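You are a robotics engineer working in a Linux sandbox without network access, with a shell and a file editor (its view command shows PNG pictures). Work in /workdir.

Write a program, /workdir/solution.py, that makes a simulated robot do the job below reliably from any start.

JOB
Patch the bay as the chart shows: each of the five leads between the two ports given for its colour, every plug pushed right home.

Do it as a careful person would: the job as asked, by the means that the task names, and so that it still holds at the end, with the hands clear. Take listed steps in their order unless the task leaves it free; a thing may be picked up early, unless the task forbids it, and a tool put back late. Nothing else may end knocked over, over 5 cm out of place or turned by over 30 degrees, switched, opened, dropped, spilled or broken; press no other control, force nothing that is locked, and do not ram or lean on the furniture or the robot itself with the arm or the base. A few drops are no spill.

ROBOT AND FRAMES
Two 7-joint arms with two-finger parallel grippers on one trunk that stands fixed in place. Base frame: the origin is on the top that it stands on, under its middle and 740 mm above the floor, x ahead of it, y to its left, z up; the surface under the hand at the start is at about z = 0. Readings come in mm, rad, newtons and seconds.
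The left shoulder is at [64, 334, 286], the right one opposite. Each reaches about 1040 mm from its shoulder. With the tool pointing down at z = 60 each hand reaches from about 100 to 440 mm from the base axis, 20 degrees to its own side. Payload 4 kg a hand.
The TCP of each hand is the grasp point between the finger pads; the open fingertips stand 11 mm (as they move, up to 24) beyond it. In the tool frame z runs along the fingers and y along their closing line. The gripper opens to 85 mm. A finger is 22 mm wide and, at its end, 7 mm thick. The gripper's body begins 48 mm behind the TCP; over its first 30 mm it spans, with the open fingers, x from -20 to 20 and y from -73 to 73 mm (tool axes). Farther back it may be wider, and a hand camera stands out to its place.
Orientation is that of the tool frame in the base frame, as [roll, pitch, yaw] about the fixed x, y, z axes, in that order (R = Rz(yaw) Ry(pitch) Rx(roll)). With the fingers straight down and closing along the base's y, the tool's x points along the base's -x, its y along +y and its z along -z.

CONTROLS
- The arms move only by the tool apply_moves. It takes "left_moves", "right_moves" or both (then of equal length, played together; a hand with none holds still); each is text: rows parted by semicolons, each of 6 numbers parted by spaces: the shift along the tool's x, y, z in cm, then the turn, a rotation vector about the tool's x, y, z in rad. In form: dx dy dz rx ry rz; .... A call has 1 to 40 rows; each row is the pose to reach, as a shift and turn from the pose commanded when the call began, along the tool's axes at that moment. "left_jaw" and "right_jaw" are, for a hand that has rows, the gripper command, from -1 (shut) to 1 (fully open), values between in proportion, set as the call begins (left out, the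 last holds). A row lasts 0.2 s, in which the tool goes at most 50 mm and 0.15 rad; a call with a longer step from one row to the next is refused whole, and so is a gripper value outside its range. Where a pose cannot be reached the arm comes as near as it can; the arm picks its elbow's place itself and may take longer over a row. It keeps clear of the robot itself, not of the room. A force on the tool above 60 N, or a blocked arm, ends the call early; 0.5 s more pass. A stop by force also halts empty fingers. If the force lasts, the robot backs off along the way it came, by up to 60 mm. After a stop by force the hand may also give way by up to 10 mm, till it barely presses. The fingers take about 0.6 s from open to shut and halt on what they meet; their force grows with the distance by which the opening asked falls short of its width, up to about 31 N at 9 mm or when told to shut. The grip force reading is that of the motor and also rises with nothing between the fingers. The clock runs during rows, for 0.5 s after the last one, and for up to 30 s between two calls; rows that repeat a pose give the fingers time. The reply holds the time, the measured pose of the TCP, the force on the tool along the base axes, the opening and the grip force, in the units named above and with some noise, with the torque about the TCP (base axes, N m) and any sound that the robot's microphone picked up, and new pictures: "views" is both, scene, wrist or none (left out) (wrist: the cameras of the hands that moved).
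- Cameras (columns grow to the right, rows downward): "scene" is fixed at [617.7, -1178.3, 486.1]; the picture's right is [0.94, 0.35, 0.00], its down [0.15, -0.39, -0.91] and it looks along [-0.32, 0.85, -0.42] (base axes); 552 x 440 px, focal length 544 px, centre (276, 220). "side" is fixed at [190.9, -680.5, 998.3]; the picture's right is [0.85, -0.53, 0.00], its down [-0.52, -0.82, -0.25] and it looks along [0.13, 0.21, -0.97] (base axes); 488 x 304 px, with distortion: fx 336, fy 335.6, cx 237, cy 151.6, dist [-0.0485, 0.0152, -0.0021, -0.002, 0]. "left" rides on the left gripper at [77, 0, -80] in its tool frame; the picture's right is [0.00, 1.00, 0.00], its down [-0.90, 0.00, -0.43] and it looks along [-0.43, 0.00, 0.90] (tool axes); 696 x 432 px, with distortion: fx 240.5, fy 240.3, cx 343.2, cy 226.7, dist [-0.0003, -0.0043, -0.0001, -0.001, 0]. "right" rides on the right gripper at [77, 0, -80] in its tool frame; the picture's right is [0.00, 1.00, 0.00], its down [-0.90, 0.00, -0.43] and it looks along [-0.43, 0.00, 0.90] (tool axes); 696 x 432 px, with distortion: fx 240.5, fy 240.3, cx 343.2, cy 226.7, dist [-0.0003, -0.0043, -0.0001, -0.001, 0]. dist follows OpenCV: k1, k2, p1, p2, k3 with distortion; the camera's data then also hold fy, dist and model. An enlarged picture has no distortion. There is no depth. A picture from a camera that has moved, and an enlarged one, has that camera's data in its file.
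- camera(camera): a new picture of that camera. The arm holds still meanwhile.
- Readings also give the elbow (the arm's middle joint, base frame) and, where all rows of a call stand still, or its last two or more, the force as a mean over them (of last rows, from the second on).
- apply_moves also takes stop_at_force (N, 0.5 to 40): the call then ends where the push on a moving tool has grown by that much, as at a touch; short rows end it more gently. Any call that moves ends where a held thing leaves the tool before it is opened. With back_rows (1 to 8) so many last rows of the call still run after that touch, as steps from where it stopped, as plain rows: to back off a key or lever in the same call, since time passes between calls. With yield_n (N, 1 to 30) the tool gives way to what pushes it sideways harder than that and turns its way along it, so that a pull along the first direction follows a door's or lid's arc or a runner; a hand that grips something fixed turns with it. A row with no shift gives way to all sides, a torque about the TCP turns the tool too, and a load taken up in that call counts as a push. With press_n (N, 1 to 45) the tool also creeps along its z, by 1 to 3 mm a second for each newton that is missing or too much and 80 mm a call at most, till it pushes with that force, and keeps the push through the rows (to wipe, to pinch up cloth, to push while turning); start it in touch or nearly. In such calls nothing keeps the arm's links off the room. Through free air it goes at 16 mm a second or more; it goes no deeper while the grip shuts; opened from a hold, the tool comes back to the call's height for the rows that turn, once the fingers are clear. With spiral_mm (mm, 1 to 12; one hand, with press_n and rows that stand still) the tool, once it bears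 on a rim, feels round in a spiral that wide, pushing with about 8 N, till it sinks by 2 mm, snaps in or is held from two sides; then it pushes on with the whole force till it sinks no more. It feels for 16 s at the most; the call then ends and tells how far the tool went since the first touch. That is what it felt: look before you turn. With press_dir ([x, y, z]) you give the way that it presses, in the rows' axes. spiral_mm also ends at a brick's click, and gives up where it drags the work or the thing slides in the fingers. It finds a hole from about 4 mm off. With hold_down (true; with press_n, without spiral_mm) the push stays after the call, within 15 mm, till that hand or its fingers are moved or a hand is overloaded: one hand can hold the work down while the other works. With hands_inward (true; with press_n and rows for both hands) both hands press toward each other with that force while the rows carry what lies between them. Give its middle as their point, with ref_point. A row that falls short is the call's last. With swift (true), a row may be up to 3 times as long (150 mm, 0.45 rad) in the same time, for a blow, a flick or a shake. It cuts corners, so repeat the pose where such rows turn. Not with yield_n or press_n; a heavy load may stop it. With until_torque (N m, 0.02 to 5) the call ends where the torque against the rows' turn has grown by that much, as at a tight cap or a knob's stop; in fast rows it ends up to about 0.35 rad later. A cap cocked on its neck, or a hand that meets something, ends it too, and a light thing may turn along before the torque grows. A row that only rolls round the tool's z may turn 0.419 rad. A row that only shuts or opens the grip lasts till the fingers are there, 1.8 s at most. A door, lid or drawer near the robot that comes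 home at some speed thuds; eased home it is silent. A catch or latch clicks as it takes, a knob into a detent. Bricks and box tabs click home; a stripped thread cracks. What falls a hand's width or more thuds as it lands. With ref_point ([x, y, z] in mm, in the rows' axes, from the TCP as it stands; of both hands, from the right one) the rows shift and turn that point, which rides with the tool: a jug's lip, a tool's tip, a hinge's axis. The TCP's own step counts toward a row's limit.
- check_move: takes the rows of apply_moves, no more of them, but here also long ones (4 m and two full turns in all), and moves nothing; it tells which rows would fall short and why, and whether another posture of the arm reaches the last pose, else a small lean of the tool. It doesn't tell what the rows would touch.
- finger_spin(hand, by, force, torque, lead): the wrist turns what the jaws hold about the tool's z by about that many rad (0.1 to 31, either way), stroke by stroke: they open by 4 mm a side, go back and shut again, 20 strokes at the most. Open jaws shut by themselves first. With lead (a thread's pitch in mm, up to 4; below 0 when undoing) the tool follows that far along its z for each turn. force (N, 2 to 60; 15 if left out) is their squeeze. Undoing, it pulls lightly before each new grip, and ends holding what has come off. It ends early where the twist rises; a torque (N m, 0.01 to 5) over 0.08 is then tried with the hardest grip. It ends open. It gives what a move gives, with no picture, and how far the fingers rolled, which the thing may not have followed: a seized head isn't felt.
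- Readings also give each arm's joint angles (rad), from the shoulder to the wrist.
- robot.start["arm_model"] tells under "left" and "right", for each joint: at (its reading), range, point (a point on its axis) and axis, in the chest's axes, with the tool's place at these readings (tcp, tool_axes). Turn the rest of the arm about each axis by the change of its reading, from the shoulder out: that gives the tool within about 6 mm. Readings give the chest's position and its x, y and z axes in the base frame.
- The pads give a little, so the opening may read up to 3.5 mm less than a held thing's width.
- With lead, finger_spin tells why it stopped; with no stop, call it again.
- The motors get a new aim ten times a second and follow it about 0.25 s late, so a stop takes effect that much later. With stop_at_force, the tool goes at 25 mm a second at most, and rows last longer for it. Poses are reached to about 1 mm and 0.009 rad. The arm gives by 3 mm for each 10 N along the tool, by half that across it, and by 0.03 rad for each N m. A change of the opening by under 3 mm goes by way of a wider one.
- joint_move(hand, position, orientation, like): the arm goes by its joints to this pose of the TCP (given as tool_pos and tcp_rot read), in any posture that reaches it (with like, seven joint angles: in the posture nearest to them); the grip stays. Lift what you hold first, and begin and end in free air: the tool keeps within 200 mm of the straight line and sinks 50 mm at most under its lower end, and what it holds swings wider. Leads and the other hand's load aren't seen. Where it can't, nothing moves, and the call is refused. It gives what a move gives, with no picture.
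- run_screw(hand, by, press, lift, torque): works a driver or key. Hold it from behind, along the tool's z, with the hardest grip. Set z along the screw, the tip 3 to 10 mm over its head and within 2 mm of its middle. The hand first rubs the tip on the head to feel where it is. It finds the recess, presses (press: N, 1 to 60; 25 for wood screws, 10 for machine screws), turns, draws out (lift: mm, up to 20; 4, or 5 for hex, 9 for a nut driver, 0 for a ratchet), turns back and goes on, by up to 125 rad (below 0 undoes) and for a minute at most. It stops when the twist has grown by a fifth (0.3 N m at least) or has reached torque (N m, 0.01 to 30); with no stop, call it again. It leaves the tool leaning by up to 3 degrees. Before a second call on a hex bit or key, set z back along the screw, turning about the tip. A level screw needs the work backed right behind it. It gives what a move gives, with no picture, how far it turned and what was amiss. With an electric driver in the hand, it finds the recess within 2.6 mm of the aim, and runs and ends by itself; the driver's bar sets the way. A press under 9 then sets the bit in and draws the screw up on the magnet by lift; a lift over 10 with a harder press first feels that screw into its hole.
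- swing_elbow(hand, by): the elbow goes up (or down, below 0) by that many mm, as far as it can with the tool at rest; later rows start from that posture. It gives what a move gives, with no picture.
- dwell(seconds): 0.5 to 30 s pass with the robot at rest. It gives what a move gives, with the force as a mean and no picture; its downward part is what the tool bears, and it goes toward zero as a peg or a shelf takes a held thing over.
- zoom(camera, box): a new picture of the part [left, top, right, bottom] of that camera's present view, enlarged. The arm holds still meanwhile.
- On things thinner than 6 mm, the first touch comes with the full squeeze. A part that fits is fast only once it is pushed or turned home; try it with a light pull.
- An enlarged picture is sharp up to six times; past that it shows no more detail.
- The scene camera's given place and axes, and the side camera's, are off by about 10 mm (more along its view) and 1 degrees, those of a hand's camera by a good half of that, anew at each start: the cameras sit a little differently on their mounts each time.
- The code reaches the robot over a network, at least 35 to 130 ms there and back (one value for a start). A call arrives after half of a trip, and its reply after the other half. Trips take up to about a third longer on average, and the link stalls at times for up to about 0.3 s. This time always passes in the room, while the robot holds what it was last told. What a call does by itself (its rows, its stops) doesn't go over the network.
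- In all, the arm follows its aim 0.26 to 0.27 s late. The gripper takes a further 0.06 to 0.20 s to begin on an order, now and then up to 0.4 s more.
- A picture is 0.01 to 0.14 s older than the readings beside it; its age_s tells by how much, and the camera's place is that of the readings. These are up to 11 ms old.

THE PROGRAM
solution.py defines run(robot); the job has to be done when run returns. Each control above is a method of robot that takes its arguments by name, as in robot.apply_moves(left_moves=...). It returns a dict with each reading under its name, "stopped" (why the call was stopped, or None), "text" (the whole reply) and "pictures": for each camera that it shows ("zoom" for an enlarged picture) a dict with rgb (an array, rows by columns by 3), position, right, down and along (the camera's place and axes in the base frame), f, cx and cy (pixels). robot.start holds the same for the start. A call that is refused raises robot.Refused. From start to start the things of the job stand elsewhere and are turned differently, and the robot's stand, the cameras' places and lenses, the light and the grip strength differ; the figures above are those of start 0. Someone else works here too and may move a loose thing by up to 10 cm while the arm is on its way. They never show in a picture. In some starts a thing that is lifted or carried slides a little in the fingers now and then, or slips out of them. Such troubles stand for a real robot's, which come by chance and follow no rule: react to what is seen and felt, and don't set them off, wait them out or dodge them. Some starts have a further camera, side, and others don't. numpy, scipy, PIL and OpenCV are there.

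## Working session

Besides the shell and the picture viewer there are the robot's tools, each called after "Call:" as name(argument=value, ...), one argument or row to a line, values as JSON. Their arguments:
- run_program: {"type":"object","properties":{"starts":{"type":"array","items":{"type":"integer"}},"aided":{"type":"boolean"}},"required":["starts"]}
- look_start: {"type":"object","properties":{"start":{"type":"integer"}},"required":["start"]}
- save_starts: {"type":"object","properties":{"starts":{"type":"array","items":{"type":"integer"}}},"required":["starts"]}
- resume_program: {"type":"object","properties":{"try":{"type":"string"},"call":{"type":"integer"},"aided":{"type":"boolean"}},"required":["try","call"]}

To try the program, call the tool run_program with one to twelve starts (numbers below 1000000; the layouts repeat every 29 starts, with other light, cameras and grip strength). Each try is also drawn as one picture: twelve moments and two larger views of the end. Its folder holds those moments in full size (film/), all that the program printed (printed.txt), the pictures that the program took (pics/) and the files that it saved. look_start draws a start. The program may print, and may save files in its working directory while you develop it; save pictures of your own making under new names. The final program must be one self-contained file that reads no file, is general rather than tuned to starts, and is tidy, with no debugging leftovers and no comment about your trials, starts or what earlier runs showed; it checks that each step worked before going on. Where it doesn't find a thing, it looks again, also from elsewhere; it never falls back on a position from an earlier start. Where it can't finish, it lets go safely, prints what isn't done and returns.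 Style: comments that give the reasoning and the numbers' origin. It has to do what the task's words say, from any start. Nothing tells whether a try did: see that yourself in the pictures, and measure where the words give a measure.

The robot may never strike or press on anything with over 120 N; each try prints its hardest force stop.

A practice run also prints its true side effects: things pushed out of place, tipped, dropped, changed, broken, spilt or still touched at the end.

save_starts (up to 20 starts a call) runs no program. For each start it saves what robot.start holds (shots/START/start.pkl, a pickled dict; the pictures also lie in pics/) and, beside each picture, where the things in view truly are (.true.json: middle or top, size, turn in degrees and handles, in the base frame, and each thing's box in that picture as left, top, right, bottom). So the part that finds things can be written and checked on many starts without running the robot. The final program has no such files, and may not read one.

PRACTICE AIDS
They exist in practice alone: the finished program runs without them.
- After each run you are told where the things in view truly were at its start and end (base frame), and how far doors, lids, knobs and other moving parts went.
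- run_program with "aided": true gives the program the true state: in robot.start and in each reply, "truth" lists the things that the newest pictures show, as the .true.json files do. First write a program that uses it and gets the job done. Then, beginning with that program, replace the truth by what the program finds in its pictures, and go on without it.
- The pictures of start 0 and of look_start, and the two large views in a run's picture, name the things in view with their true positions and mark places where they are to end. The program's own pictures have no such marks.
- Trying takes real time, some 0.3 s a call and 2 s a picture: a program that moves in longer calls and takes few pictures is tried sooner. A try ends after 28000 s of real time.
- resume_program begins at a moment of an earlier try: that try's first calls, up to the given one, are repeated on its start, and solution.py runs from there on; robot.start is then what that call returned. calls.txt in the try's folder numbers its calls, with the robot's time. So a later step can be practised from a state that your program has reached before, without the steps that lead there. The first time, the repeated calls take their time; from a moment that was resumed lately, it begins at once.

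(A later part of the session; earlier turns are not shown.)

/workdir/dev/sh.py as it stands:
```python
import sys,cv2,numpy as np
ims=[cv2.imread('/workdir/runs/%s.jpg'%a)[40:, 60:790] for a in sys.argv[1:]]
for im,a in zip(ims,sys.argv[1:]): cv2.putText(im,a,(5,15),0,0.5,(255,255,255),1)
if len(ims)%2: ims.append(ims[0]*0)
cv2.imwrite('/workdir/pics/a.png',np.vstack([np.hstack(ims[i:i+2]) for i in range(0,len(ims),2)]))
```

Call:
run_program(
  starts=[272,203,204,205,207,208,209,211,212,213,215,217],
)

```text
start 272: the program ran to its end; ended at 855 s after 249 calls; force stops 0; side effects: none; picture: runs/025_start272/film.png
truly, at the start (base frame, mm): red patch lead middle [205.0, -431.0, 4.0]; red plug middle [297.0, -339.0, 7.0], turned -52.0 degrees; red plug middle [320.0, -376.0, 7.0], turned -54.0 degrees; yellow patch lead middle [476.0, -678.0, 3.0]; yellow plug middle [521.0, -557.0, 7.0], turned -31.0 degrees; yellow plug middle [560.0, -581.0, 7.0], turned -31.0 degrees; green patch lead middle [178.0, -375.0, 4.0]; green plug middle [210.0, -246.0, 7.0], turned -20.0 degrees; green plug middle [242.0, -269.0, 7.0], turned -19.0 degrees; blue patch lead middle [352.0, -576.0, 3.0]; blue plug middle [437.0, -479.0, 7.0], turned -51.0 degrees; blue plug middle [465.0, -515.0, 7.0], turned -51.0 degrees; purple patch lead middle [304.0, -494.0, 3.0]; purple plug middle [374.0, -385.0, 7.0], turned -43.0 degrees; purple plug middle [407.0, -416.0, 7.0], turned -43.0 degrees; patch chart middle [614.0, -169.0, 166.0], turned -45.0 degrees
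truly, at the end (base frame, mm): red patch lead middle [331.0, -384.0, 23.0]; red plug middle [296.0, -220.0, 40.0], turned -41.0 degrees; red plug middle [498.0, -399.0, 40.0], turned -42.0 degrees; yellow patch lead middle [322.0, -396.0, 22.0]; yellow plug middle [323.0, -244.0, 40.0], turned -41.0 degrees; yellow plug middle [471.0, -375.0, 40.0], turned -42.0 degrees; green patch lead middle [385.0, -433.0, 28.0]; green plug middle [351.0, -269.0, 40.0], turned -41.0 degrees; green plug middle [554.0, -448.0, 40.0], turned -41.0 degrees; blue patch lead middle [378.0, -445.0, 19.0]; blue plug middle [379.0, -293.0, 40.0], turned -41.0 degrees; blue plug middle [526.0, -424.0, 40.0], turned -42.0 degrees; purple patch lead middle [433.0, -493.0, 19.0]; purple plug middle [434.0, -342.0, 40.0], turned -41.0 degrees; purple plug middle [582.0, -473.0, 40.0], turned -42.0 degrees; patch bay middle [494.0, -312.0, 44.0], turned -41.0 degrees
hand does not hold red plug by its barrel | moving a red plug | done: all ten plugs are home

start 203: the program ran to its end; ended at 878 s after 252 calls; force stops 0; side effects: none; picture: runs/025_start203/film.png
truly, at the start (base frame, mm): red patch lead middle [213.0, -445.0, 3.0]; red plug middle [284.0, -337.0, 7.0], turned -43.0 degrees; red plug middle [317.0, -369.0, 7.0], turned -43.0 degrees; yellow patch lead middle [478.0, -671.0, 3.0]; yellow plug middle [511.0, -546.0, 7.0], turned -25.0 degrees; yellow plug middle [553.0, -566.0, 7.0], turned -25.0 degrees; green patch lead middle [248.0, -264.0, 3.0]; green plug middle [274.0, -138.0, 7.0], turned -22.0 degrees; green plug middle [317.0, -156.0, 7.0], turned -22.0 degrees; blue patch lead middle [340.0, -579.0, 3.0]; blue plug middle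 [430.0, -486.0, 7.0], turned -54.0 degrees; blue plug middle [457.0, -523.0, 7.0], turned -54.0 degrees; purple patch lead middle [293.0, -474.0, 3.0]; purple plug middle [371.0, -371.0, 7.0], turned -48.0 degrees; purple plug middle [402.0, -405.0, 7.0], turned -48.0 degrees; patch chart middle [600.0, -155.0, 166.0], turned -39.0 degrees
truly, at the end (base frame, mm): red patch lead middle [357.0, -420.0, 22.0]; red plug middle [329.0, -254.0, 40.0], turned -44.0 degrees; red plug middle [522.0, -442.0, 40.0], turned -45.0 degrees; yellow patch lead middle [346.0, -430.0, 20.0]; yellow plug middle [355.0, -279.0, 40.0], turned -44.0 degrees; yellow plug middle [496.0, -417.0, 40.0], turned -45.0 degrees; green patch lead middle [407.0, -470.0, 27.0]; green plug middle [382.0, -305.0, 40.0], turned -44.0 degrees; green plug middle [575.0, -494.0, 40.0], turned -45.0 degrees; blue patch lead middle [398.0, -480.0, 19.0]; blue plug middle [408.0, -331.0, 40.0], turned -44.0 degrees; blue plug middle [549.0, -468.0, 40.0], turned -45.0 degrees; purple patch lead middle [451.0, -531.0, 19.0]; purple plug middle [461.0, -383.0, 40.0], turned -44.0 degrees; purple plug middle [602.0, -520.0, 40.0], turned -45.0 degrees; patch bay middle [522.0, -355.0, 44.0], turned -44.0 degrees
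moving a purple plug | done: all ten plugs are home

start 204: the program ran to its end; ended at 935 s after 249 calls; force stops 0; side effects: none; picture: runs/025_start204/film.png
truly, at the start (base frame, mm): red patch lead middle [195.0, -394.0, 3.0]; red plug middle [309.0, -334.0, 7.0], turned -72.0 degrees; red plug middle [323.0, -378.0, 7.0], turned -72.0 degrees; yellow patch lead middle [447.0, -717.0, 3.0]; yellow plug middle [478.0, -592.0, 7.0], turned -24.0 degrees; yellow plug middle [520.0, -611.0, 7.0], turned -24.0 degrees; green patch lead middle [143.0, -398.0, 5.0]; green plug middle [212.0, -288.0, 7.0], turned -40.0 degrees; green plug middle [247.0, -323.0, 7.0], turned -48.0 degrees; blue patch lead middle [401.0, -591.0, 3.0]; blue plug middle [463.0, -478.0, 7.0], turned -39.0 degrees; blue plug middle [499.0, -507.0, 7.0], turned -39.0 degrees; purple patch lead middle [324.0, -524.0, 3.0]; purple plug middle [402.0, -421.0, 7.0], turned -47.0 degrees; purple plug middle [433.0, -455.0, 7.0], turned -47.0 degrees; patch chart middle [648.0, -187.0, 166.0], turned -47.0 degrees
truly, at the end (base frame, mm): red patch lead middle [320.0, -367.0, 21.0]; red plug middle [298.0, -201.0, 40.0], turned -46.0 degrees; red plug middle [484.0, -398.0, 40.0], turned -47.0 degrees; yellow patch lead middle [307.0, -378.0, 21.0]; yellow plug middle [324.0, -228.0, 40.0], turned -46.0 degrees; yellow plug middle [458.0, -372.0, 40.0], turned -47.0 degrees; green patch lead middle [369.0, -423.0, 25.0]; green plug middle [349.0, -255.0, 40.0], turned -46.0 degrees; green plug middle [534.0, -452.0, 40.0], turned -47.0 degrees; blue patch lead middle [358.0, -431.0, 19.0]; blue plug middle [374.0, -282.0, 40.0], turned -47.0 degrees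; blue plug middle [509.0, -425.0, 40.0], turned -47.0 degrees; purple patch lead middle [409.0, -486.0, 20.0]; purple plug middle [425.0, -336.0, 40.0], turned -46.0 degrees; purple plug middle [560.0, -479.0, 40.0], turned -47.0 degrees; patch bay middle [487.0, -311.0, 44.0], turned -47.0 degrees
done: all ten plugs are home

start 205: the program ran to its end; ended at 854 s after 234 calls; force stops 0; side effects: none; picture: runs/025_start205/film.png
truly, at the start (base frame, mm): red patch lead middle [252.0, -501.0, 4.0]; red plug middle [291.0, -378.0, 7.0], turned -29.0 degrees; red plug middle [331.0, -399.0, 7.0], turned -28.0 degrees; yellow patch lead middle [503.0, -688.0, 3.0]; yellow plug middle [504.0, -559.0, 7.0], turned -11.0 degrees; yellow plug middle [549.0, -567.0, 7.0], turned -11.0 degrees; green patch lead middle [146.0, -419.0, 3.0]; green plug middle [227.0, -319.0, 7.0], turned -49.0 degrees; green plug middle [257.0, -353.0, 7.0], turned -49.0 degrees; blue patch lead middle [369.0, -592.0, 3.0]; blue plug middle [435.0, -481.0, 7.0], turned -41.0 degrees; blue plug middle [470.0, -511.0, 7.0], turned -41.0 degrees; purple patch lead middle [283.0, -510.0, 5.0]; purple plug middle [383.0, -416.0, 7.0], turned -56.0 degrees; purple plug middle [400.0, -473.0, 7.0], turned -56.0 degrees; patch bay middle [485.0, -305.0, 44.0], turned -44.0 degrees
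truly, at the end (base frame, mm): red patch lead middle [322.0, -366.0, 19.0]; red plug middle [293.0, -202.0, 40.0], turned -44.0 degrees; red plug middle [487.0, -391.0, 40.0], turned -45.0 degrees; yellow patch lead middle [310.0, -377.0, 20.0]; yellow plug middle [319.0, -227.0, 40.0], turned -44.0 degrees; yellow plug middle [460.0, -365.0, 40.0], turned -44.0 degrees; green patch lead middle [374.0, -421.0, 26.0]; green plug middle [346.0, -253.0, 40.0], turned -44.0 degrees; green plug middle [540.0, -442.0, 40.0], turned -45.0 degrees; blue patch lead middle [361.0, -428.0, 19.0]; blue plug middle [372.0, -279.0, 40.0], turned -44.0 degrees; blue plug middle [513.0, -416.0, 40.0], turned -45.0 degrees; purple patch lead middle [416.0, -482.0, 20.0]; purple plug middle [425.0, -331.0, 40.0], turned -44.0 degrees; purple plug middle [566.0, -468.0, 40.0], turned -45.0 degrees; patch bay middle [486.0, -303.0, 44.0], turned -44.0 degrees
done: all ten plugs are home

start 207: the program ran to its end; ended at 1035 s after 315 calls; force stops 0; side effects: none; picture: runs/025_start207/film.png
truly, at the start (base frame, mm): red patch lead middle [233.0, -425.0, 4.0]; red plug middle [319.0, -330.0, 7.0], turned -51.0 degrees; red plug middle [348.0, -366.0, 7.0], turned -53.0 degrees; yellow patch lead middle [517.0, -662.0, 3.0]; yellow plug middle [571.0, -545.0, 7.0], turned -35.0 degrees; yellow plug middle [608.0, -571.0, 7.0], turned -35.0 degrees; green patch lead middle [165.0, -417.0, 5.0]; green plug middle [208.0, -294.0, 7.0], turned -28.0 degrees; green plug middle [248.0, -319.0, 7.0], turned -30.0 degrees; blue patch lead middle [371.0, -595.0, 3.0]; blue plug middle [437.0, -484.0, 7.0], turned -41.0 degrees; blue plug middle [471.0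, -514.0, 7.0], turned -41.0 degrees; purple patch lead middle [303.0, -510.0, 3.0]; purple plug middle [373.0, -401.0, 7.0], turned -43.0 degrees; purple plug middle [407.0, -432.0, 7.0], turned -43.0 degrees; patch bay middle [489.0, -291.0, 44.0], turned -43.0 degrees
truly, at the end (base frame, mm): red patch lead middle [326.0, -353.0, 21.0]; red plug middle [297.0, -187.0, 40.0], turned -43.0 degrees; red plug middle [491.0, -376.0, 40.0], turned -45.0 degrees; yellow patch lead middle [314.0, -364.0, 20.0]; yellow plug middle [323.0, -213.0, 40.0], turned -44.0 degrees; yellow plug middle [465.0, -350.0, 40.0], turned -44.0 degrees; green patch lead middle [379.0, -403.0, 22.0]; green plug middle [350.0, -239.0, 40.0], turned -44.0 degrees; green plug middle [545.0, -427.0, 40.0], turned -45.0 degrees; blue patch lead middle [371.0, -418.0, 20.0]; blue plug middle [377.0, -265.0, 40.0], turned -44.0 degrees; blue plug middle [518.0, -401.0, 40.0], turned -44.0 degrees; purple patch lead middle [422.0, -468.0, 21.0]; purple plug middle [430.0, -316.0, 40.0], turned -44.0 degrees; purple plug middle [571.0, -453.0, 40.0], turned -44.0 degrees; patch bay middle [491.0, -288.0, 44.0], turned -44.0 degrees
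lead could not be taken all way | bay is not where it was | bay is not where it was | bay is not where it was | lead could not be taken all way | lead could not be taken all way | lead could not be taken all way | moving a blue plug | lead could not be taken all way | done: all ten plugs are home

start 208: the program ran to its end; ended at 892 s after 244 calls; force stops 0; side effects: none; picture: runs/025_start208/film.png
truly, at the start (base frame, mm): red patch lead middle [269.0, -443.0, 3.0]; red plug middle [342.0, -336.0, 7.0], turned -44.0 degrees; red plug middle [374.0, -368.0, 7.0], turned -44.0 degrees; yellow patch lead middle [536.0, -698.0, 3.0]; yellow plug middle [554.0, -570.0, 7.0], turned -18.0 degrees; yellow plug middle [598.0, -584.0, 7.0], turned -18.0 degrees; green patch lead middle [201.0, -261.0, 3.0]; green plug middle [261.0, -146.0, 7.0], turned -38.0 degrees; green plug middle [297.0, -174.0, 7.0], turned -38.0 degrees; blue patch lead middle [392.0, -585.0, 3.0]; blue plug middle [469.0, -482.0, 7.0], turned -47.0 degrees; blue plug middle [501.0, -516.0, 7.0], turned -47.0 degrees; purple patch lead middle [301.0, -535.0, 3.0]; purple plug middle [381.0, -434.0, 7.0], turned -49.0 degrees; purple plug middle [412.0, -468.0, 7.0], turned -49.0 degrees; patch chart middle [655.0, -193.0, 166.0], turned -42.0 degrees
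truly, at the end (base frame, mm): red patch lead middle [368.0, -405.0, 21.0]; red plug middle [337.0, -240.0, 40.0], turned -44.0 degrees; red plug middle [531.0, -428.0, 40.0], turned -45.0 degrees; yellow patch lead middle [355.0, -416.0, 20.0]; yellow plug middle [364.0, -265.0, 40.0], turned -44.0 degrees; yellow plug middle [505.0, -402.0, 40.0], turned -44.0 degrees; green patch lead middle [417.0, -457.0, 28.0]; green plug middle [390.0, -291.0, 40.0], turned -44.0 degrees; green plug middle [585.0, -480.0, 40.0], turned -44.0 degrees; blue patch lead middle [410.0, -468.0, 20.0]; blue plug middle [417.0, -317.0, 40.0], turned -44.0 degrees; blue plug middle [558.0, -454.0, 40.0], turned -44.0 degrees; purple patch lead middle [460.0, -519.0, 20.0]; purple plug middle [470.0, -368.0, 40.0], turned -44.0 degrees; purple plug middle [611.0, -505.0, 40.0], turned -44.0 degrees; patch bay middle [531.0, -341.0, 44.0], turned -44.0 degrees
lead could not be taken all way | done: all ten plugs are home

start 209: the program ran to its end; ended at 816 s after 241 calls; force stops 0; side effects: none; picture: runs/025_start209/film.png
truly, at the start (base frame, mm): red patch lead middle [191.0, -441.0, 4.0]; red plug middle [280.0, -349.0, 7.0], turned -54.0 degrees; red plug middle [308.0, -386.0, 7.0], turned -57.0 degrees; yellow patch lead middle [469.0, -657.0, 3.0]; yellow plug middle [553.0, -558.0, 7.0], turned -51.0 degrees; yellow plug middle [582.0, -594.0, 7.0], turned -51.0 degrees; green patch lead middle [157.0, -399.0, 4.0]; green plug middle [217.0, -284.0, 7.0], turned -37.0 degrees; green plug middle [252.0, -314.0, 7.0], turned -38.0 degrees; blue patch lead middle [382.0, -613.0, 3.0]; blue plug middle [423.0, -491.0, 7.0], turned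 -29.0 degrees; blue plug middle [464.0, -513.0, 7.0], turned -29.0 degrees; purple patch lead middle [270.0, -501.0, 3.0]; purple plug middle [351.0, -400.0, 7.0], turned -49.0 degrees; purple plug middle [381.0, -435.0, 7.0], turned -49.0 degrees; patch chart middle [586.0, -128.0, 166.0], turned -42.0 degrees
truly, at the end (base frame, mm): red patch lead middle [331.0, -374.0, 25.0]; red plug middle [300.0, -208.0, 40.0], turned -42.0 degrees; red plug middle [498.0, -393.0, 40.0], turned -43.0 degrees; yellow patch lead middle [320.0, -385.0, 23.0]; yellow plug middle [327.0, -234.0, 40.0], turned -43.0 degrees; yellow plug middle [471.0, -368.0, 40.0], turned -43.0 degrees; green patch lead middle [384.0, -425.0, 27.0]; green plug middle [354.0, -259.0, 40.0], turned -43.0 degrees; green plug middle [552.0, -443.0, 40.0], turned -44.0 degrees; blue patch lead middle [375.0, -435.0, 20.0]; blue plug middle [381.0, -284.0, 40.0], turned -43.0 degrees; blue plug middle [525.0, -418.0, 40.0], turned -43.0 degrees; purple patch lead middle [430.0, -484.0, 17.0]; purple plug middle [435.0, -334.0, 40.0], turned -43.0 degrees; purple plug middle [579.0, -469.0, 40.0], turned -43.0 degrees; patch bay middle [495.0, -306.0, 44.0], turned -43.0 degrees
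done: all ten plugs are home

start 211: the program ran to its end; ended at 852 s after 231 calls; force stops 0; side effects: none; picture: runs/025_start211/film.png
truly, at the start (base frame, mm): red patch lead middle [270.0, -443.0, 3.0]; red plug middle [340.0, -332.0, 7.0], turned -37.0 degrees; red plug middle [370.0, -366.0, 7.0], turned -43.0 degrees; yellow patch lead middle [463.0, -629.0, 3.0]; yellow plug middle [545.0, -530.0, 7.0], turned -50.0 degrees; yellow plug middle [575.0, -565.0, 7.0], turned -50.0 degrees; green patch lead middle [174.0, -413.0, 3.0]; green plug middle [194.0, -286.0, 7.0], turned -20.0 degrees; green plug middle [238.0, -301.0, 7.0], turned -20.0 degrees; blue patch lead middle [400.0, -578.0, 3.0]; blue plug middle [465.0, -467.0, 7.0], turned -41.0 degrees; blue plug middle [500.0, -497.0, 7.0], turned -41.0 degrees; purple patch lead middle [324.0, -496.0, 3.0]; purple plug middle [400.0, -393.0, 7.0], turned -46.0 degrees; purple plug middle [433.0, -425.0, 7.0], turned -49.0 degrees; patch chart middle [637.0, -192.0, 166.0], turned -46.0 degrees
truly, at the end (base frame, mm): red patch lead middle [316.0, -343.0, 20.0]; red plug middle [292.0, -179.0, 40.0], turned -45.0 degrees; red plug middle [482.0, -372.0, 40.0], turned -46.0 degrees; yellow patch lead middle [305.0, -355.0, 20.0]; yellow plug middle [318.0, -205.0, 40.0], turned -45.0 degrees; yellow plug middle [456.0, -346.0, 40.0], turned -46.0 degrees; green patch lead middle [368.0, -399.0, 25.0]; green plug middle [344.0, -232.0, 40.0], turned -45.0 degrees; green plug middle [534.0, -425.0, 40.0], turned -46.0 degrees; blue patch lead middle [357.0, -408.0, 19.0]; blue plug middle [370.0, -258.0, 40.0], turned -45.0 degrees; blue plug middle [508.0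, -398.0, 40.0], turned -46.0 degrees; purple patch lead middle [410.0, -462.0, 20.0]; purple plug middle [422.0, -311.0, 40.0], turned -45.0 degrees; purple plug middle [560.0, -451.0, 40.0], turned -46.0 degrees; patch bay middle [483.0, -285.0, 44.0], turned -46.0 degrees
done: all ten plugs are home

start 212: the program ran to its end; ended at 802 s after 226 calls; force stops 0; side effects: none; picture: runs/025_start212/film.png
truly, at the start (base frame, mm): red patch lead middle [252.0, -425.0, 3.0]; red plug middle [310.0, -310.0, 7.0], turned -37.0 degrees; red plug middle [347.0, -338.0, 7.0], turned -37.0 degrees; yellow patch lead middle [429.0, -689.0, 3.0]; yellow plug middle [501.0, -581.0, 7.0], turned -44.0 degrees; yellow plug middle [534.0, -613.0, 7.0], turned -44.0 degrees; green patch lead middle [189.0, -384.0, 3.0]; green plug middle [204.0, -256.0, 7.0], turned -17.0 degrees; green plug middle [248.0, -269.0, 7.0], turned -17.0 degrees; blue patch lead middle [348.0, -583.0, 6.0]; blue plug middle [447.0, -504.0, 7.0], turned 132.0 degrees; blue plug middle [467.0, -555.0, 7.0], turned 96.0 degrees; purple patch lead middle [309.0, -482.0, 3.0]; purple plug middle [399.0, -388.0, 7.0], turned -53.0 degrees; purple plug middle [425.0, -427.0, 7.0], turned -54.0 degrees; patch chart middle [664.0, -222.0, 166.0], turned -49.0 degrees
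truly, at the end (base frame, mm): red patch lead middle [338.0, -387.0, 21.0]; red plug middle [317.0, -220.0, 40.0], turned -47.0 degrees; red plug middle [502.0, -417.0, 40.0], turned -48.0 degrees; yellow patch lead middle [325.0, -396.0, 20.0]; yellow plug middle [342.0, -247.0, 40.0], turned -47.0 degrees; yellow plug middle [477.0, -390.0, 40.0], turned -47.0 degrees; green patch lead middle [388.0, -442.0, 28.0]; green plug middle [368.0, -274.0, 40.0], turned -47.0 degrees; green plug middle [552.0, -471.0, 40.0], turned -47.0 degrees; blue patch lead middle [379.0, -451.0, 24.0]; blue plug middle [393.0, -301.0, 40.0], turned 133.0 degrees; blue plug middle [527.0, -444.0, 40.0], turned -47.0 degrees; purple patch lead middle [428.0, -505.0, 20.0]; purple plug middle [443.0, -355.0, 40.0], turned -47.0 degrees; purple plug middle [578.0, -498.0, 40.0], turned -47.0 degrees; patch bay middle [505.0, -330.0, 44.0], turned -47.0 degrees
done: all ten plugs are home

start 213: the program ran to its end; ended at 926 s after 258 calls; force stops 0; side effects: none; picture: runs/025_start213/film.png
truly, at the start (base frame, mm): red patch lead middle [195.0, -448.0, 6.0]; red plug middle [227.0, -332.0, 7.0], turned 170.0 degrees; red plug middle [270.0, -343.0, 7.0], turned 143.0 degrees; yellow patch lead middle [414.0, -601.0, 3.0]; yellow plug middle [516.0, -521.0, 7.0], turned -62.0 degrees; yellow plug middle [537.0, -562.0, 7.0], turned -62.0 degrees; green patch lead middle [156.0, -178.0, 3.0]; green plug middle [238.0, -79.0, 7.0], turned -50.0 degrees; green plug middle [268.0, -114.0, 7.0], turned -50.0 degrees; blue patch lead middle [327.0, -566.0, 3.0]; blue plug middle [388.0, -452.0, 7.0], turned -38.0 degrees; blue plug middle [424.0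, -480.0, 7.0], turned -38.0 degrees; purple patch lead middle [251.0, -504.0, 3.0]; purple plug middle [332.0, -404.0, 7.0], turned -45.0 degrees; purple plug middle [357.0, -433.0, 7.0], turned -48.0 degrees; patch chart middle [588.0, -123.0, 166.0], turned -45.0 degrees
truly, at the end (base frame, mm): red patch lead middle [307.0, -355.0, 24.0]; red plug middle [279.0, -193.0, 40.0], turned -45.0 degrees; red plug middle [471.0, -384.0, 40.0], turned 135.0 degrees; yellow patch lead middle [294.0, -369.0, 20.0]; yellow plug middle [305.0, -219.0, 40.0], turned -45.0 degrees; yellow plug middle [444.0, -358.0, 40.0], turned -45.0 degrees; green patch lead middle [354.0, -411.0, 31.0]; green plug middle [331.0, -246.0, 40.0], turned -44.0 degrees; green plug middle [523.0, -436.0, 40.0], turned -45.0 degrees; blue patch lead middle [347.0, -422.0, 18.0]; blue plug middle [357.0, -271.0, 40.0], turned -44.0 degrees; blue plug middle [497.0, -410.0, 40.0], turned -45.0 degrees; purple patch lead middle [399.0, -474.0, 19.0]; purple plug middle [410.0, -324.0, 40.0], turned -44.0 degrees; purple plug middle [549.0, -462.0, 40.0], turned -45.0 degrees; patch bay middle [471.0, -297.0, 44.0], turned -45.0 degrees
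moving a green plug | done: all ten plugs are home

start 215: the program ran to its end; ended at 805 s after 239 calls; force stops 0; side effects: none; picture: runs/025_start215/film.png
truly, at the start (base frame, mm): red patch lead middle [296.0, -459.0, 8.0]; red plug middle [347.0, -342.0, 7.0], turned 160.0 degrees; red plug middle [383.0, -373.0, 7.0], turned 129.0 degrees; yellow patch lead middle [423.0, -606.0, 3.0]; yellow plug middle [534.0, -543.0, 7.0], turned -72.0 degrees; yellow plug middle [551.0, -586.0, 7.0], turned -72.0 degrees; green patch lead middle [203.0, -429.0, 3.0]; green plug middle [216.0, -300.0, 7.0], turned -14.0 degrees; green plug middle [255.0, -314.0, 7.0], turned -15.0 degrees; blue patch lead middle [330.0, -598.0, 4.0]; blue plug middle [408.0, -493.0, 7.0], turned -46.0 degrees; blue plug middle [434.0, -526.0, 7.0], turned -46.0 degrees; purple patch lead middle [315.0, -488.0, 3.0]; purple plug middle [398.0, -389.0, 7.0], turned -50.0 degrees; purple plug middle [428.0, -424.0, 7.0], turned -50.0 degrees; patch chart middle [653.0, -207.0, 166.0], turned -44.0 degrees
truly, at the end (base frame, mm): red patch lead middle [374.0, -395.0, 28.0]; red plug middle [337.0, -238.0, 40.0], turned 137.0 degrees; red plug middle [534.0, -424.0, 40.0], turned 136.0 degrees; yellow patch lead middle [358.0, -416.0, 23.0]; yellow plug middle [364.0, -264.0, 40.0], turned -43.0 degrees; yellow plug middle [507.0, -399.0, 40.0], turned -43.0 degrees; green patch lead middle [422.0, -455.0, 26.0]; green plug middle [391.0, -289.0, 40.0], turned -43.0 degrees; green plug middle [588.0, -474.0, 40.0], turned -44.0 degrees; blue patch lead middle [411.0, -465.0, 20.0]; blue plug middle [418.0, -314.0, 40.0], turned -43.0 degrees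; blue plug middle [561.0, -449.0, 40.0], turned -43.0 degrees; purple patch lead middle [466.0, -516.0, 19.0]; purple plug middle [472.0, -365.0, 40.0], turned -43.0 degrees; purple plug middle [615.0, -500.0, 40.0], turned -44.0 degrees; patch bay middle [532.0, -336.0, 44.0], turned -43.0 degrees
moving a blue plug | done: all ten plugs are home

start 217: the program ran to its end; ended at 865 s after 228 calls; force stops 0; side effects: none; picture: runs/025_start217/film.png
truly, at the start (base frame, mm): red patch lead middle [245.0, -485.0, 3.0]; red plug middle [300.0, -368.0, 7.0], turned -35.0 degrees; red plug middle [337.0, -394.0, 7.0], turned -35.0 degrees; yellow patch lead middle [465.0, -641.0, 3.0]; yellow plug middle [540.0, -536.0, 7.0], turned -46.0 degrees; yellow plug middle [572.0, -569.0, 7.0], turned -46.0 degrees; green patch lead middle [190.0, -201.0, 3.0]; green plug middle [291.0, -122.0, 7.0], turned -62.0 degrees; green plug middle [313.0, -162.0, 7.0], turned -62.0 degrees; blue patch lead middle [371.0, -615.0, 3.0]; blue plug middle [436.0, -504.0, 7.0], turned -41.0 degrees; blue plug middle [471.0, -534.0, 7.0], turned -41.0 degrees; purple patch lead middle [325.0, -552.0, 3.0]; purple plug middle [382.0, -436.0, 7.0], turned -36.0 degrees; purple plug middle [419.0, -463.0, 7.0], turned -36.0 degrees; patch chart middle [628.0, -170.0, 166.0], turned -47.0 degrees
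truly, at the end (base frame, mm): red patch lead middle [362.0, -394.0, 23.0]; red plug middle [347.0, -227.0, 40.0], turned -48.0 degrees; red plug middle [526.0, -429.0, 40.0], turned -49.0 degrees; yellow patch lead middle [352.0, -406.0, 22.0]; yellow plug middle [371.0, -254.0, 40.0], turned -48.0 degrees; yellow plug middle [502.0, -402.0, 40.0], turned -49.0 degrees; green patch lead middle [410.0, -449.0, 27.0]; green plug middle [396.0, -282.0, 40.0], turned -48.0 degrees; green plug middle [576.0, -485.0, 40.0], turned -48.0 degrees; blue patch lead middle [401.0, -459.0, 18.0]; blue plug middle [421.0, -310.0, 40.0], turned -48.0 degrees; blue plug middle [551.0, -457.0, 40.0], turned -49.0 degrees; purple patch lead middle [449.0, -514.0, 17.0]; purple plug middle [470.0, -365.0, 40.0], turned -48.0 degrees; purple plug middle [600.0, -512.0, 40.0], turned -49.0 degrees; patch bay middle [532.0, -342.0, 44.0], turned -48.0 degrees
done: all ten plugs are home
```

```bash
cd /workdir/runs; grep -E "^(MAP .* survey|CHOOSE|GRIP [^n]|>> |LIFT|SIGHT|CAL)|lead_through.*asked" 025_start207/log.txt | grep -v chart | cut -c1-150; for r in 025_start208 025_start272; do echo == $r; grep -n -B8 -E "could not be taken|does not hold" $r/log.txt | cut -c1-170; done
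```

```text
CAL [ 450.2 -330.8  -43.4] [-6.4 -0.5 -0.4  1.5  3.  -2.9]
MAP 1 survey red [-48.9 -90.3   7. ] hd -11 pitch 0.00 sc 1.50; red [-96.6 -83.1   7. ] hd -5 pitch 0.00 sc 1.50; yellow [233.8 -67.1   7. ] hd 7 pitc
CHOOSE purple ['purple [ -9.4 -99.    7. ] hd 1 pitch 0.00 sc 1.50', 'purple [ 36.6 -99.    7. ] hd 1 pitch 0.00 sc 1.50'] 0
GRIP [  37.8 -121.1    7. ] hd 1 tilt 0.08 roll -0.00 gap 22.0 cost 1.1 draw [[38.0, -123.0, 32.0]]
>> purple plug put into port 11
MAP 5 survey red [-48.9 -90.3   7. ] hd -11 pitch 0.00 sc 1.50; red [-96.6 -83.1   7. ] hd -5 pitch 0.00 sc 1.49; yellow [232.8 -66.1   7. ] hd 7 pitc
CHOOSE purple ['purple [-18.9 -96.9   7. ] hd 49 pitch 0.00 sc 1.50'] 0
GRIP [  -1.6 -110.5    6.8] hd 47 tilt 0.08 roll -0.00 gap 22.0 cost 1.1 draw [[-1.0, -112.0, 32.0]]
>> purple plug put into port 6
MAP 9 survey red [-48.9 -90.3   7. ] hd -11 pitch 0.00 sc 1.50; red [-96.6 -84.1   7. ] hd -5 pitch 0.00 sc 1.49; yellow [233.8 -67.1   7. ] hd 7 pitc
CHOOSE red ['red [-96.6 -84.1   7. ] hd -5 pitch 0.00 sc 1.49', 'red [-48.9 -90.3   7. ] hd -11 pitch 0.00 sc 1.50'] 0
GRIP [ -53.1 -113.     6.6] hd -10 tilt 0.08 roll -0.00 gap 22.0 cost 1.1 draw [[-53.0, -115.0, 32.0]]
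>> red plug put into port 8
MAP 13 survey red [-121.3  -30.6    7. ] hd 25 pitch 0.00 sc 1.50; yellow [233.8 -68.1   7. ] hd 7 pitch 0.00 sc 1.49; yellow [278.8 -60.1   7. ] hd 7
CHOOSE red ['red [-121.3  -30.6    7. ] hd 25 pitch 0.00 sc 1.50'] 0
GRIP [-111.1  -52.5    6.6] hd 25 tilt 0.08 roll -0.00 gap 22.0 cost 1.1 draw [[-110.0, -54.0, 32.0]]
>> red plug put into port 1
MAP 17 survey yellow [233.8 -66.1   7. ] hd 7 pitch 0.00 sc 1.48; yellow [279.8 -59.1   7. ] hd 7 pitch 0.00 sc 1.42; green [-200.  -150.4    7. ] hd 
CHOOSE blue ['blue [  95.6 -116.     7. ] hd 1 pitch 0.00 sc 1.50', 'blue [ 140.6 -107.     7. ] hd 1 pitch 0.00 sc 1.05'] 0
GRIP [  95.7 -129.5    7. ] hd 2 tilt 0.08 roll -0.00 gap 22.0 cost 2.1 draw [[96.0, -131.0, 32.0]]
LIFT
   303s carry/lead_through at [  95.5 -128.2  153. ] F [ 0.2  3.5 -3.6] gap 14.1 j7 -1.41 el 75 q2 0.5 row 9 : asked 
>> the lead could not be taken all the way
MAP 20 survey yellow [233.8 -68.1   7. ] hd 7 pitch 0.00 sc 1.49; yellow [278.8 -61.1   7. ] hd 7 pitch 0.00 sc 1.44; green [-203.3 -155.1    7. ] hd 
CHOOSE yellow ['yellow [233.8 -68.1   7. ] hd 7 pitch 0.00 sc 1.49', 'yellow [278.8 -61.1   7. ] hd 7 pitch 0.00 sc 1.44'] 0
GRIP [236.8 -90.4   7. ] hd 9 tilt 0.08 roll 0.00 gap 22.0 cost 1.1 draw [[237.0, -92.0, 32.0]]
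LIFT
>> yellow plug put into port 2
>> the bay is not where it was
SIGHT [ 451.6 -329.   -43.7]
MAP 24 survey yellow [  48.  -250.3    7. ] hd -94 pitch 0.00 sc 1.50; green [-205.3 -155.2    7. ] hd 74 pitch 0.00 sc 1.27; green [-186.  -101.9    
CHOOSE yellow ['yellow [  48.  -250.3    7. ] hd -94 pitch 0.00 sc 1.50'] 0
GRIP [  24.8 -248.5    6.8] hd -81 tilt 0.08 roll -0.00 gap 29.005546390996123 cost 1.1 draw [[23.0, -249.0, 32.0]]
>> yellow plug put into port 7
MAP 28 survey green [-202.3 -157.2    7. ] hd 74 pitch 0.00 sc 1.50; green [-186.7 -104.5    7. ] hd 68 pitch 0.00 sc 0.93; blue [  95.5 -120.     7. 
CHOOSE green ['green [-202.3 -157.2    7. ] hd 74 pitch 0.00 sc 1.50', 'green [-186.7 -104.5    7. ] hd 68 pitch 0.00 sc 0.93'] 0
GRIP [-178.3 -163.7    6.8] hd 67 tilt 0.33 roll 0.21 gap 22.0 cost 3.1 draw [[-169.0, -162.0, 37.0]]
LIFT
>> green plug put into port 3
>> the bay is not where it was
SIGHT [ 451.6 -327.8  -44.1]
MAP 33 survey green [  66.  -249.2    7. ] hd -94 pitch 0.00 sc 1.46; blue [  96.4 -121.     7. ] hd 2 pitch 0.00 sc 1.47; blue [ 142.4 -109.     7. ]
CHOOSE green ['green [  66.  -249.2    7. ] hd -94 pitch 0.00 sc 1.46'] 0
GRIP [  42.5 -247.3    6.7] hd -80 tilt 0.08 roll -0.00 gap 29.942036130717515 cost 1.1 draw [[21.0, -251.0, 32.0]]
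>> green plug put into port 10
>> the bay is not where it was
SIGHT [ 452.  -327.5  -44.1]
MAP 37 survey blue [  96.4 -122.     7. ] hd 2 pitch 0.00 sc 1.45; blue [ 142.4 -109.     7. ] hd 2 pitch 0.00 sc 1.05
CHOOSE blue ['blue [  96.4 -122.     7. ] hd 2 pitch 0.00 sc 1.45', 'blue [ 142.4 -109.     7. ] hd 2 pitch 0.00 sc 1.05'] 1
GRIP [  97.4 -132.1    7.2] hd 0 tilt 0.08 roll 0.00 gap 22.0 cost 3.3 draw [[97.0, -134.0, 75.0], [98.0, -188.0, 85.0]]
LIFT
   686s carry/lead_through at [  98.5 -169.2   82.9] F [ 0.1  3.5 -1.1] gap 13.9 j7 -1.13 el 99 q2 0.6 row 6 : asked 
>> the lead could not be taken all the way
MAP 40 survey blue [  94.4 -124.     7. ] hd 2 pitch 0.00 sc 1.40; blue [ 141.4 -124.     7. ] hd 2 pitch 0.00 sc 1.14
CHOOSE blue ['blue [  94.4 -124.     7. ] hd 2 pitch 0.00 sc 1.40', 'blue [ 141.4 -124.     7. ] hd 2 pitch 0.00 sc 1.14'] 2
GRIP [  94.1 -140.2    7.6] hd 2 tilt 0.08 roll 0.00 gap 22.0 cost 1.9 draw [[94.0, -142.0, 32.0]]
LIFT
   719s carry/lead_through at [  94.  -139.8  139.8] F [ 0.4  1.8 -2.6] gap 13.8 j7 -1.36 el 89 q2 0.5 row 8 : asked 
>> the lead could not be taken all the way
MAP 44 survey blue [  97.2 -125.     7. ] hd -4 pitch 0.00 sc 1.30; blue [ 148.9 -116.3    7. ] hd -10 pitch 0.00 sc 1.03
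CHOOSE blue ['blue [  97.2 -125.     7. ] hd -4 pitch 0.00 sc 1.30', 'blue [ 148.9 -116.3    7. ] hd -10 pitch 0.00 sc 1.03'] 3
GRIP [  94.2 -147.1    7.8] hd 0 tilt 0.08 roll -0.00 gap 22.0 cost 2.5 draw [[94.0, -148.0, 32.0]]
LIFT
   754s carry/lead_through at [  93.6 -146.6  138.2] F [ 0.3  3.2 -2.8] gap 13.6 j7 -1.43 el 72 q2 0.4 row 8 : asked 
>> the lead could not be taken all the way
MAP 48 survey blue [ 100.9 -128.3    7. ] hd -10 pitch 0.00 sc 1.50; blue [ 148.9 -116.3    7. ] hd -10 pitch 0.00 sc 1.15
CHOOSE blue ['blue [ 100.9 -128.3    7. ] hd -10 pitch 0.00 sc 1.50', 'blue [ 148.9 -116.3    7. ] hd -10 pitch 0.00 sc 1.15'] 4
GRIP [ 139.8 -171.5    7. ] hd -8 tilt 0.08 roll 0.00 gap 13.0 cost 1.1 draw [[137.0, -191.0, 96.0], [166.0, -178.0, 106.0], [163.0, -194.0, 35.0]]
>> moving a blue plug into the open
MAP 52 survey blue [ 179.7 -138.7    7. ] hd -16 pitch 0.00 sc 1.50; blue [  99.9 -126.3    7. ] hd -10 pitch 0.00 sc 1.45
CHOOSE blue ['blue [  99.9 -126.3    7. ] hd -10 pitch 0.00 sc 1.45', 'blue [ 179.7 -138.7    7. ] hd -16 pitch 0.00 sc 1.50'] 5
GRIP [  91.7 -142.     7.8] hd 1 tilt 0.08 roll -0.00 gap 22.0 cost 1.9 draw [[92.0, -143.0, 32.0]]
LIFT
   821s carry/lead_through at [  90.4 -142.3  134.4] F [ 0.7  2.5 -2.2] gap 14.0 j7 -1.56 el 36 q2 0.4 row 8 : asked 
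>> the lead could not be taken all the way
MAP 55 survey blue [  89.4 -127.     7. ] hd 2 pitch 0.00 sc 1.50; blue [ 182.4 -136.2    7. ] hd -22 pitch 0.00 sc 1.47
CHOOSE blue ['blue [  89.4 -127.     7. ] hd 2 pitch 0.00 sc 1.50', 'blue [ 182.4 -136.2    7. ] hd -22 pitch 0.00 sc 1.47'] 6
GRIP [ 173.6 -158.1    6.8] hd -22 tilt 0.08 roll -0.00 gap 22.0 cost 1.1 draw [[173.0, -159.0, 32.0]]
LIFT
>> blue plug put into port 9
SIGHT [ 451.5 -327.8  -44. ]
MAP 59 survey blue [-175.  -191.8    7. ] hd 86 pitch 0.00 sc 1.45
CHOOSE blue ['blue [-175.  -191.8    7. ] hd 86 pitch 0.00 sc 1.45'] 0
GRIP [-143.1 -194.7    6.8] hd 83 tilt 0.34 roll -0.00 gap 22.0 cost 2.3 draw [[-136.0, -196.0, 34.0]]
>> blue plug put into port 4
SIGHT [ 451.7 -327.7  -44. ]
>> done: all ten plugs are home
== 025_start208
201-LIFT
202-   495s close_on/hover at [  51.7 -109.2  125.4] F [ 0.1 -0.2  0.9] gap 21.9 j7 -1.52 el 75 q2 0.5  
203-   499s pick_up/close_on at [  53.3 -111.4   45. ] F [ 0.3 -0.4  0.2] gap 21.9 j7 -1.37 el 69 q2 0.7  
204-   501s pick_up/close_on at [  52.9 -110.2   24.8] F [-0.7 -0.4  1.6] gap 21.9 j7 -1.34 el 70 q2 0.7 row 2 : asked 
205-   502s pick_up/close_on at [  53.1 -110.3   25.2] F [ 0.1 -0.4  1.1] gap 14.2 j7 -1.34 el 70 q2 0.7  
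206-HELD 27 [-27.4   0.2  20.1] pitch -0.043 yaw -0.004 sc 0.77 tip [ 56.7 -51.5   8.7]
207-   509s carry/lead_through at [  48.9 -170.   103.9] F [ 0.2  4.7 -2.7] gap 14.2 j7 -1.32 el 70 q2 0.5 row 10 : asked 
208-   515s carry/lead_through at [  53.1 -114.1   31.3] F [-0.1 -0.4  0.6] gap 14.2 j7 -1.34 el 74 q2 0.7  
209:>> the lead could not be taken all the way
== 025_start272
166-   380s look_down_on/hover at [-140.1  -22.3  126.2] F [-0.3  0.1  0.3] gap 84.7 j7 -2.47 el 70 q2 0.4  
167-MAP 22 look 
168-EXAMINE red [-155.   -43.8    6.8] hd 31 pitch 0.00 sc 0.92 path 232
169-GRIP [-139.7  -69.6    6.7] hd 29 tilt 0.34 roll 0.11 gap 22.0 cost 2.9 draw [[-134.0, -75.0, 35.0]]
170-   384s close_on/hover at [-133.8  -75.   126.6] F [-0.7 -0.4  0.3] gap 21.8 j7 -1.01 el -9 q2 0.3  
171-   388s pick_up/close_on at [-132.8  -75.3   46. ] F [ 0.8 -0.2 -0.5] gap 21.8 j7 -0.78 el -33 q2 0.6  
172-   390s pick_up/close_on at [-132.8  -76.4   27.7] F [-0.2  0.4  1.2] gap 21.8 j7 -0.72 el -42 q2 0.6 row 1 : asked 
173-   391s pick_up/close_on at [-134.5  -75.5   27.7] F [-0.  -0.3 -0.6] gap 14.5 j7 -0.72 el -40 q2 0.6  
174:>> the hand does not hold the red plug by its barrel
```

```bash
cd /workdir; python dev/sh.py 025_start207/s018 025_start207/s038 025_start207/s042 025_start207/s053 025_start208/s026 025_start272/s022; ls runs/025_start207/s0{17,18,19,3[6-9],4[0-6],5[2-4]}*
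```

```text
runs/025_start207/s017.jpg
runs/025_start207/s018.jpg
runs/025_start207/s037.jpg
runs/025_start207/s038.jpg
runs/025_start207/s040.jpg
runs/025_start207/s042.jpg
runs/025_start207/s044.jpg
runs/025_start207/s046.jpg
runs/025_start207/s052.jpg
runs/025_start207/s053.jpgls: cannot access 'runs/025_start207/s019*': No such file or directory
```

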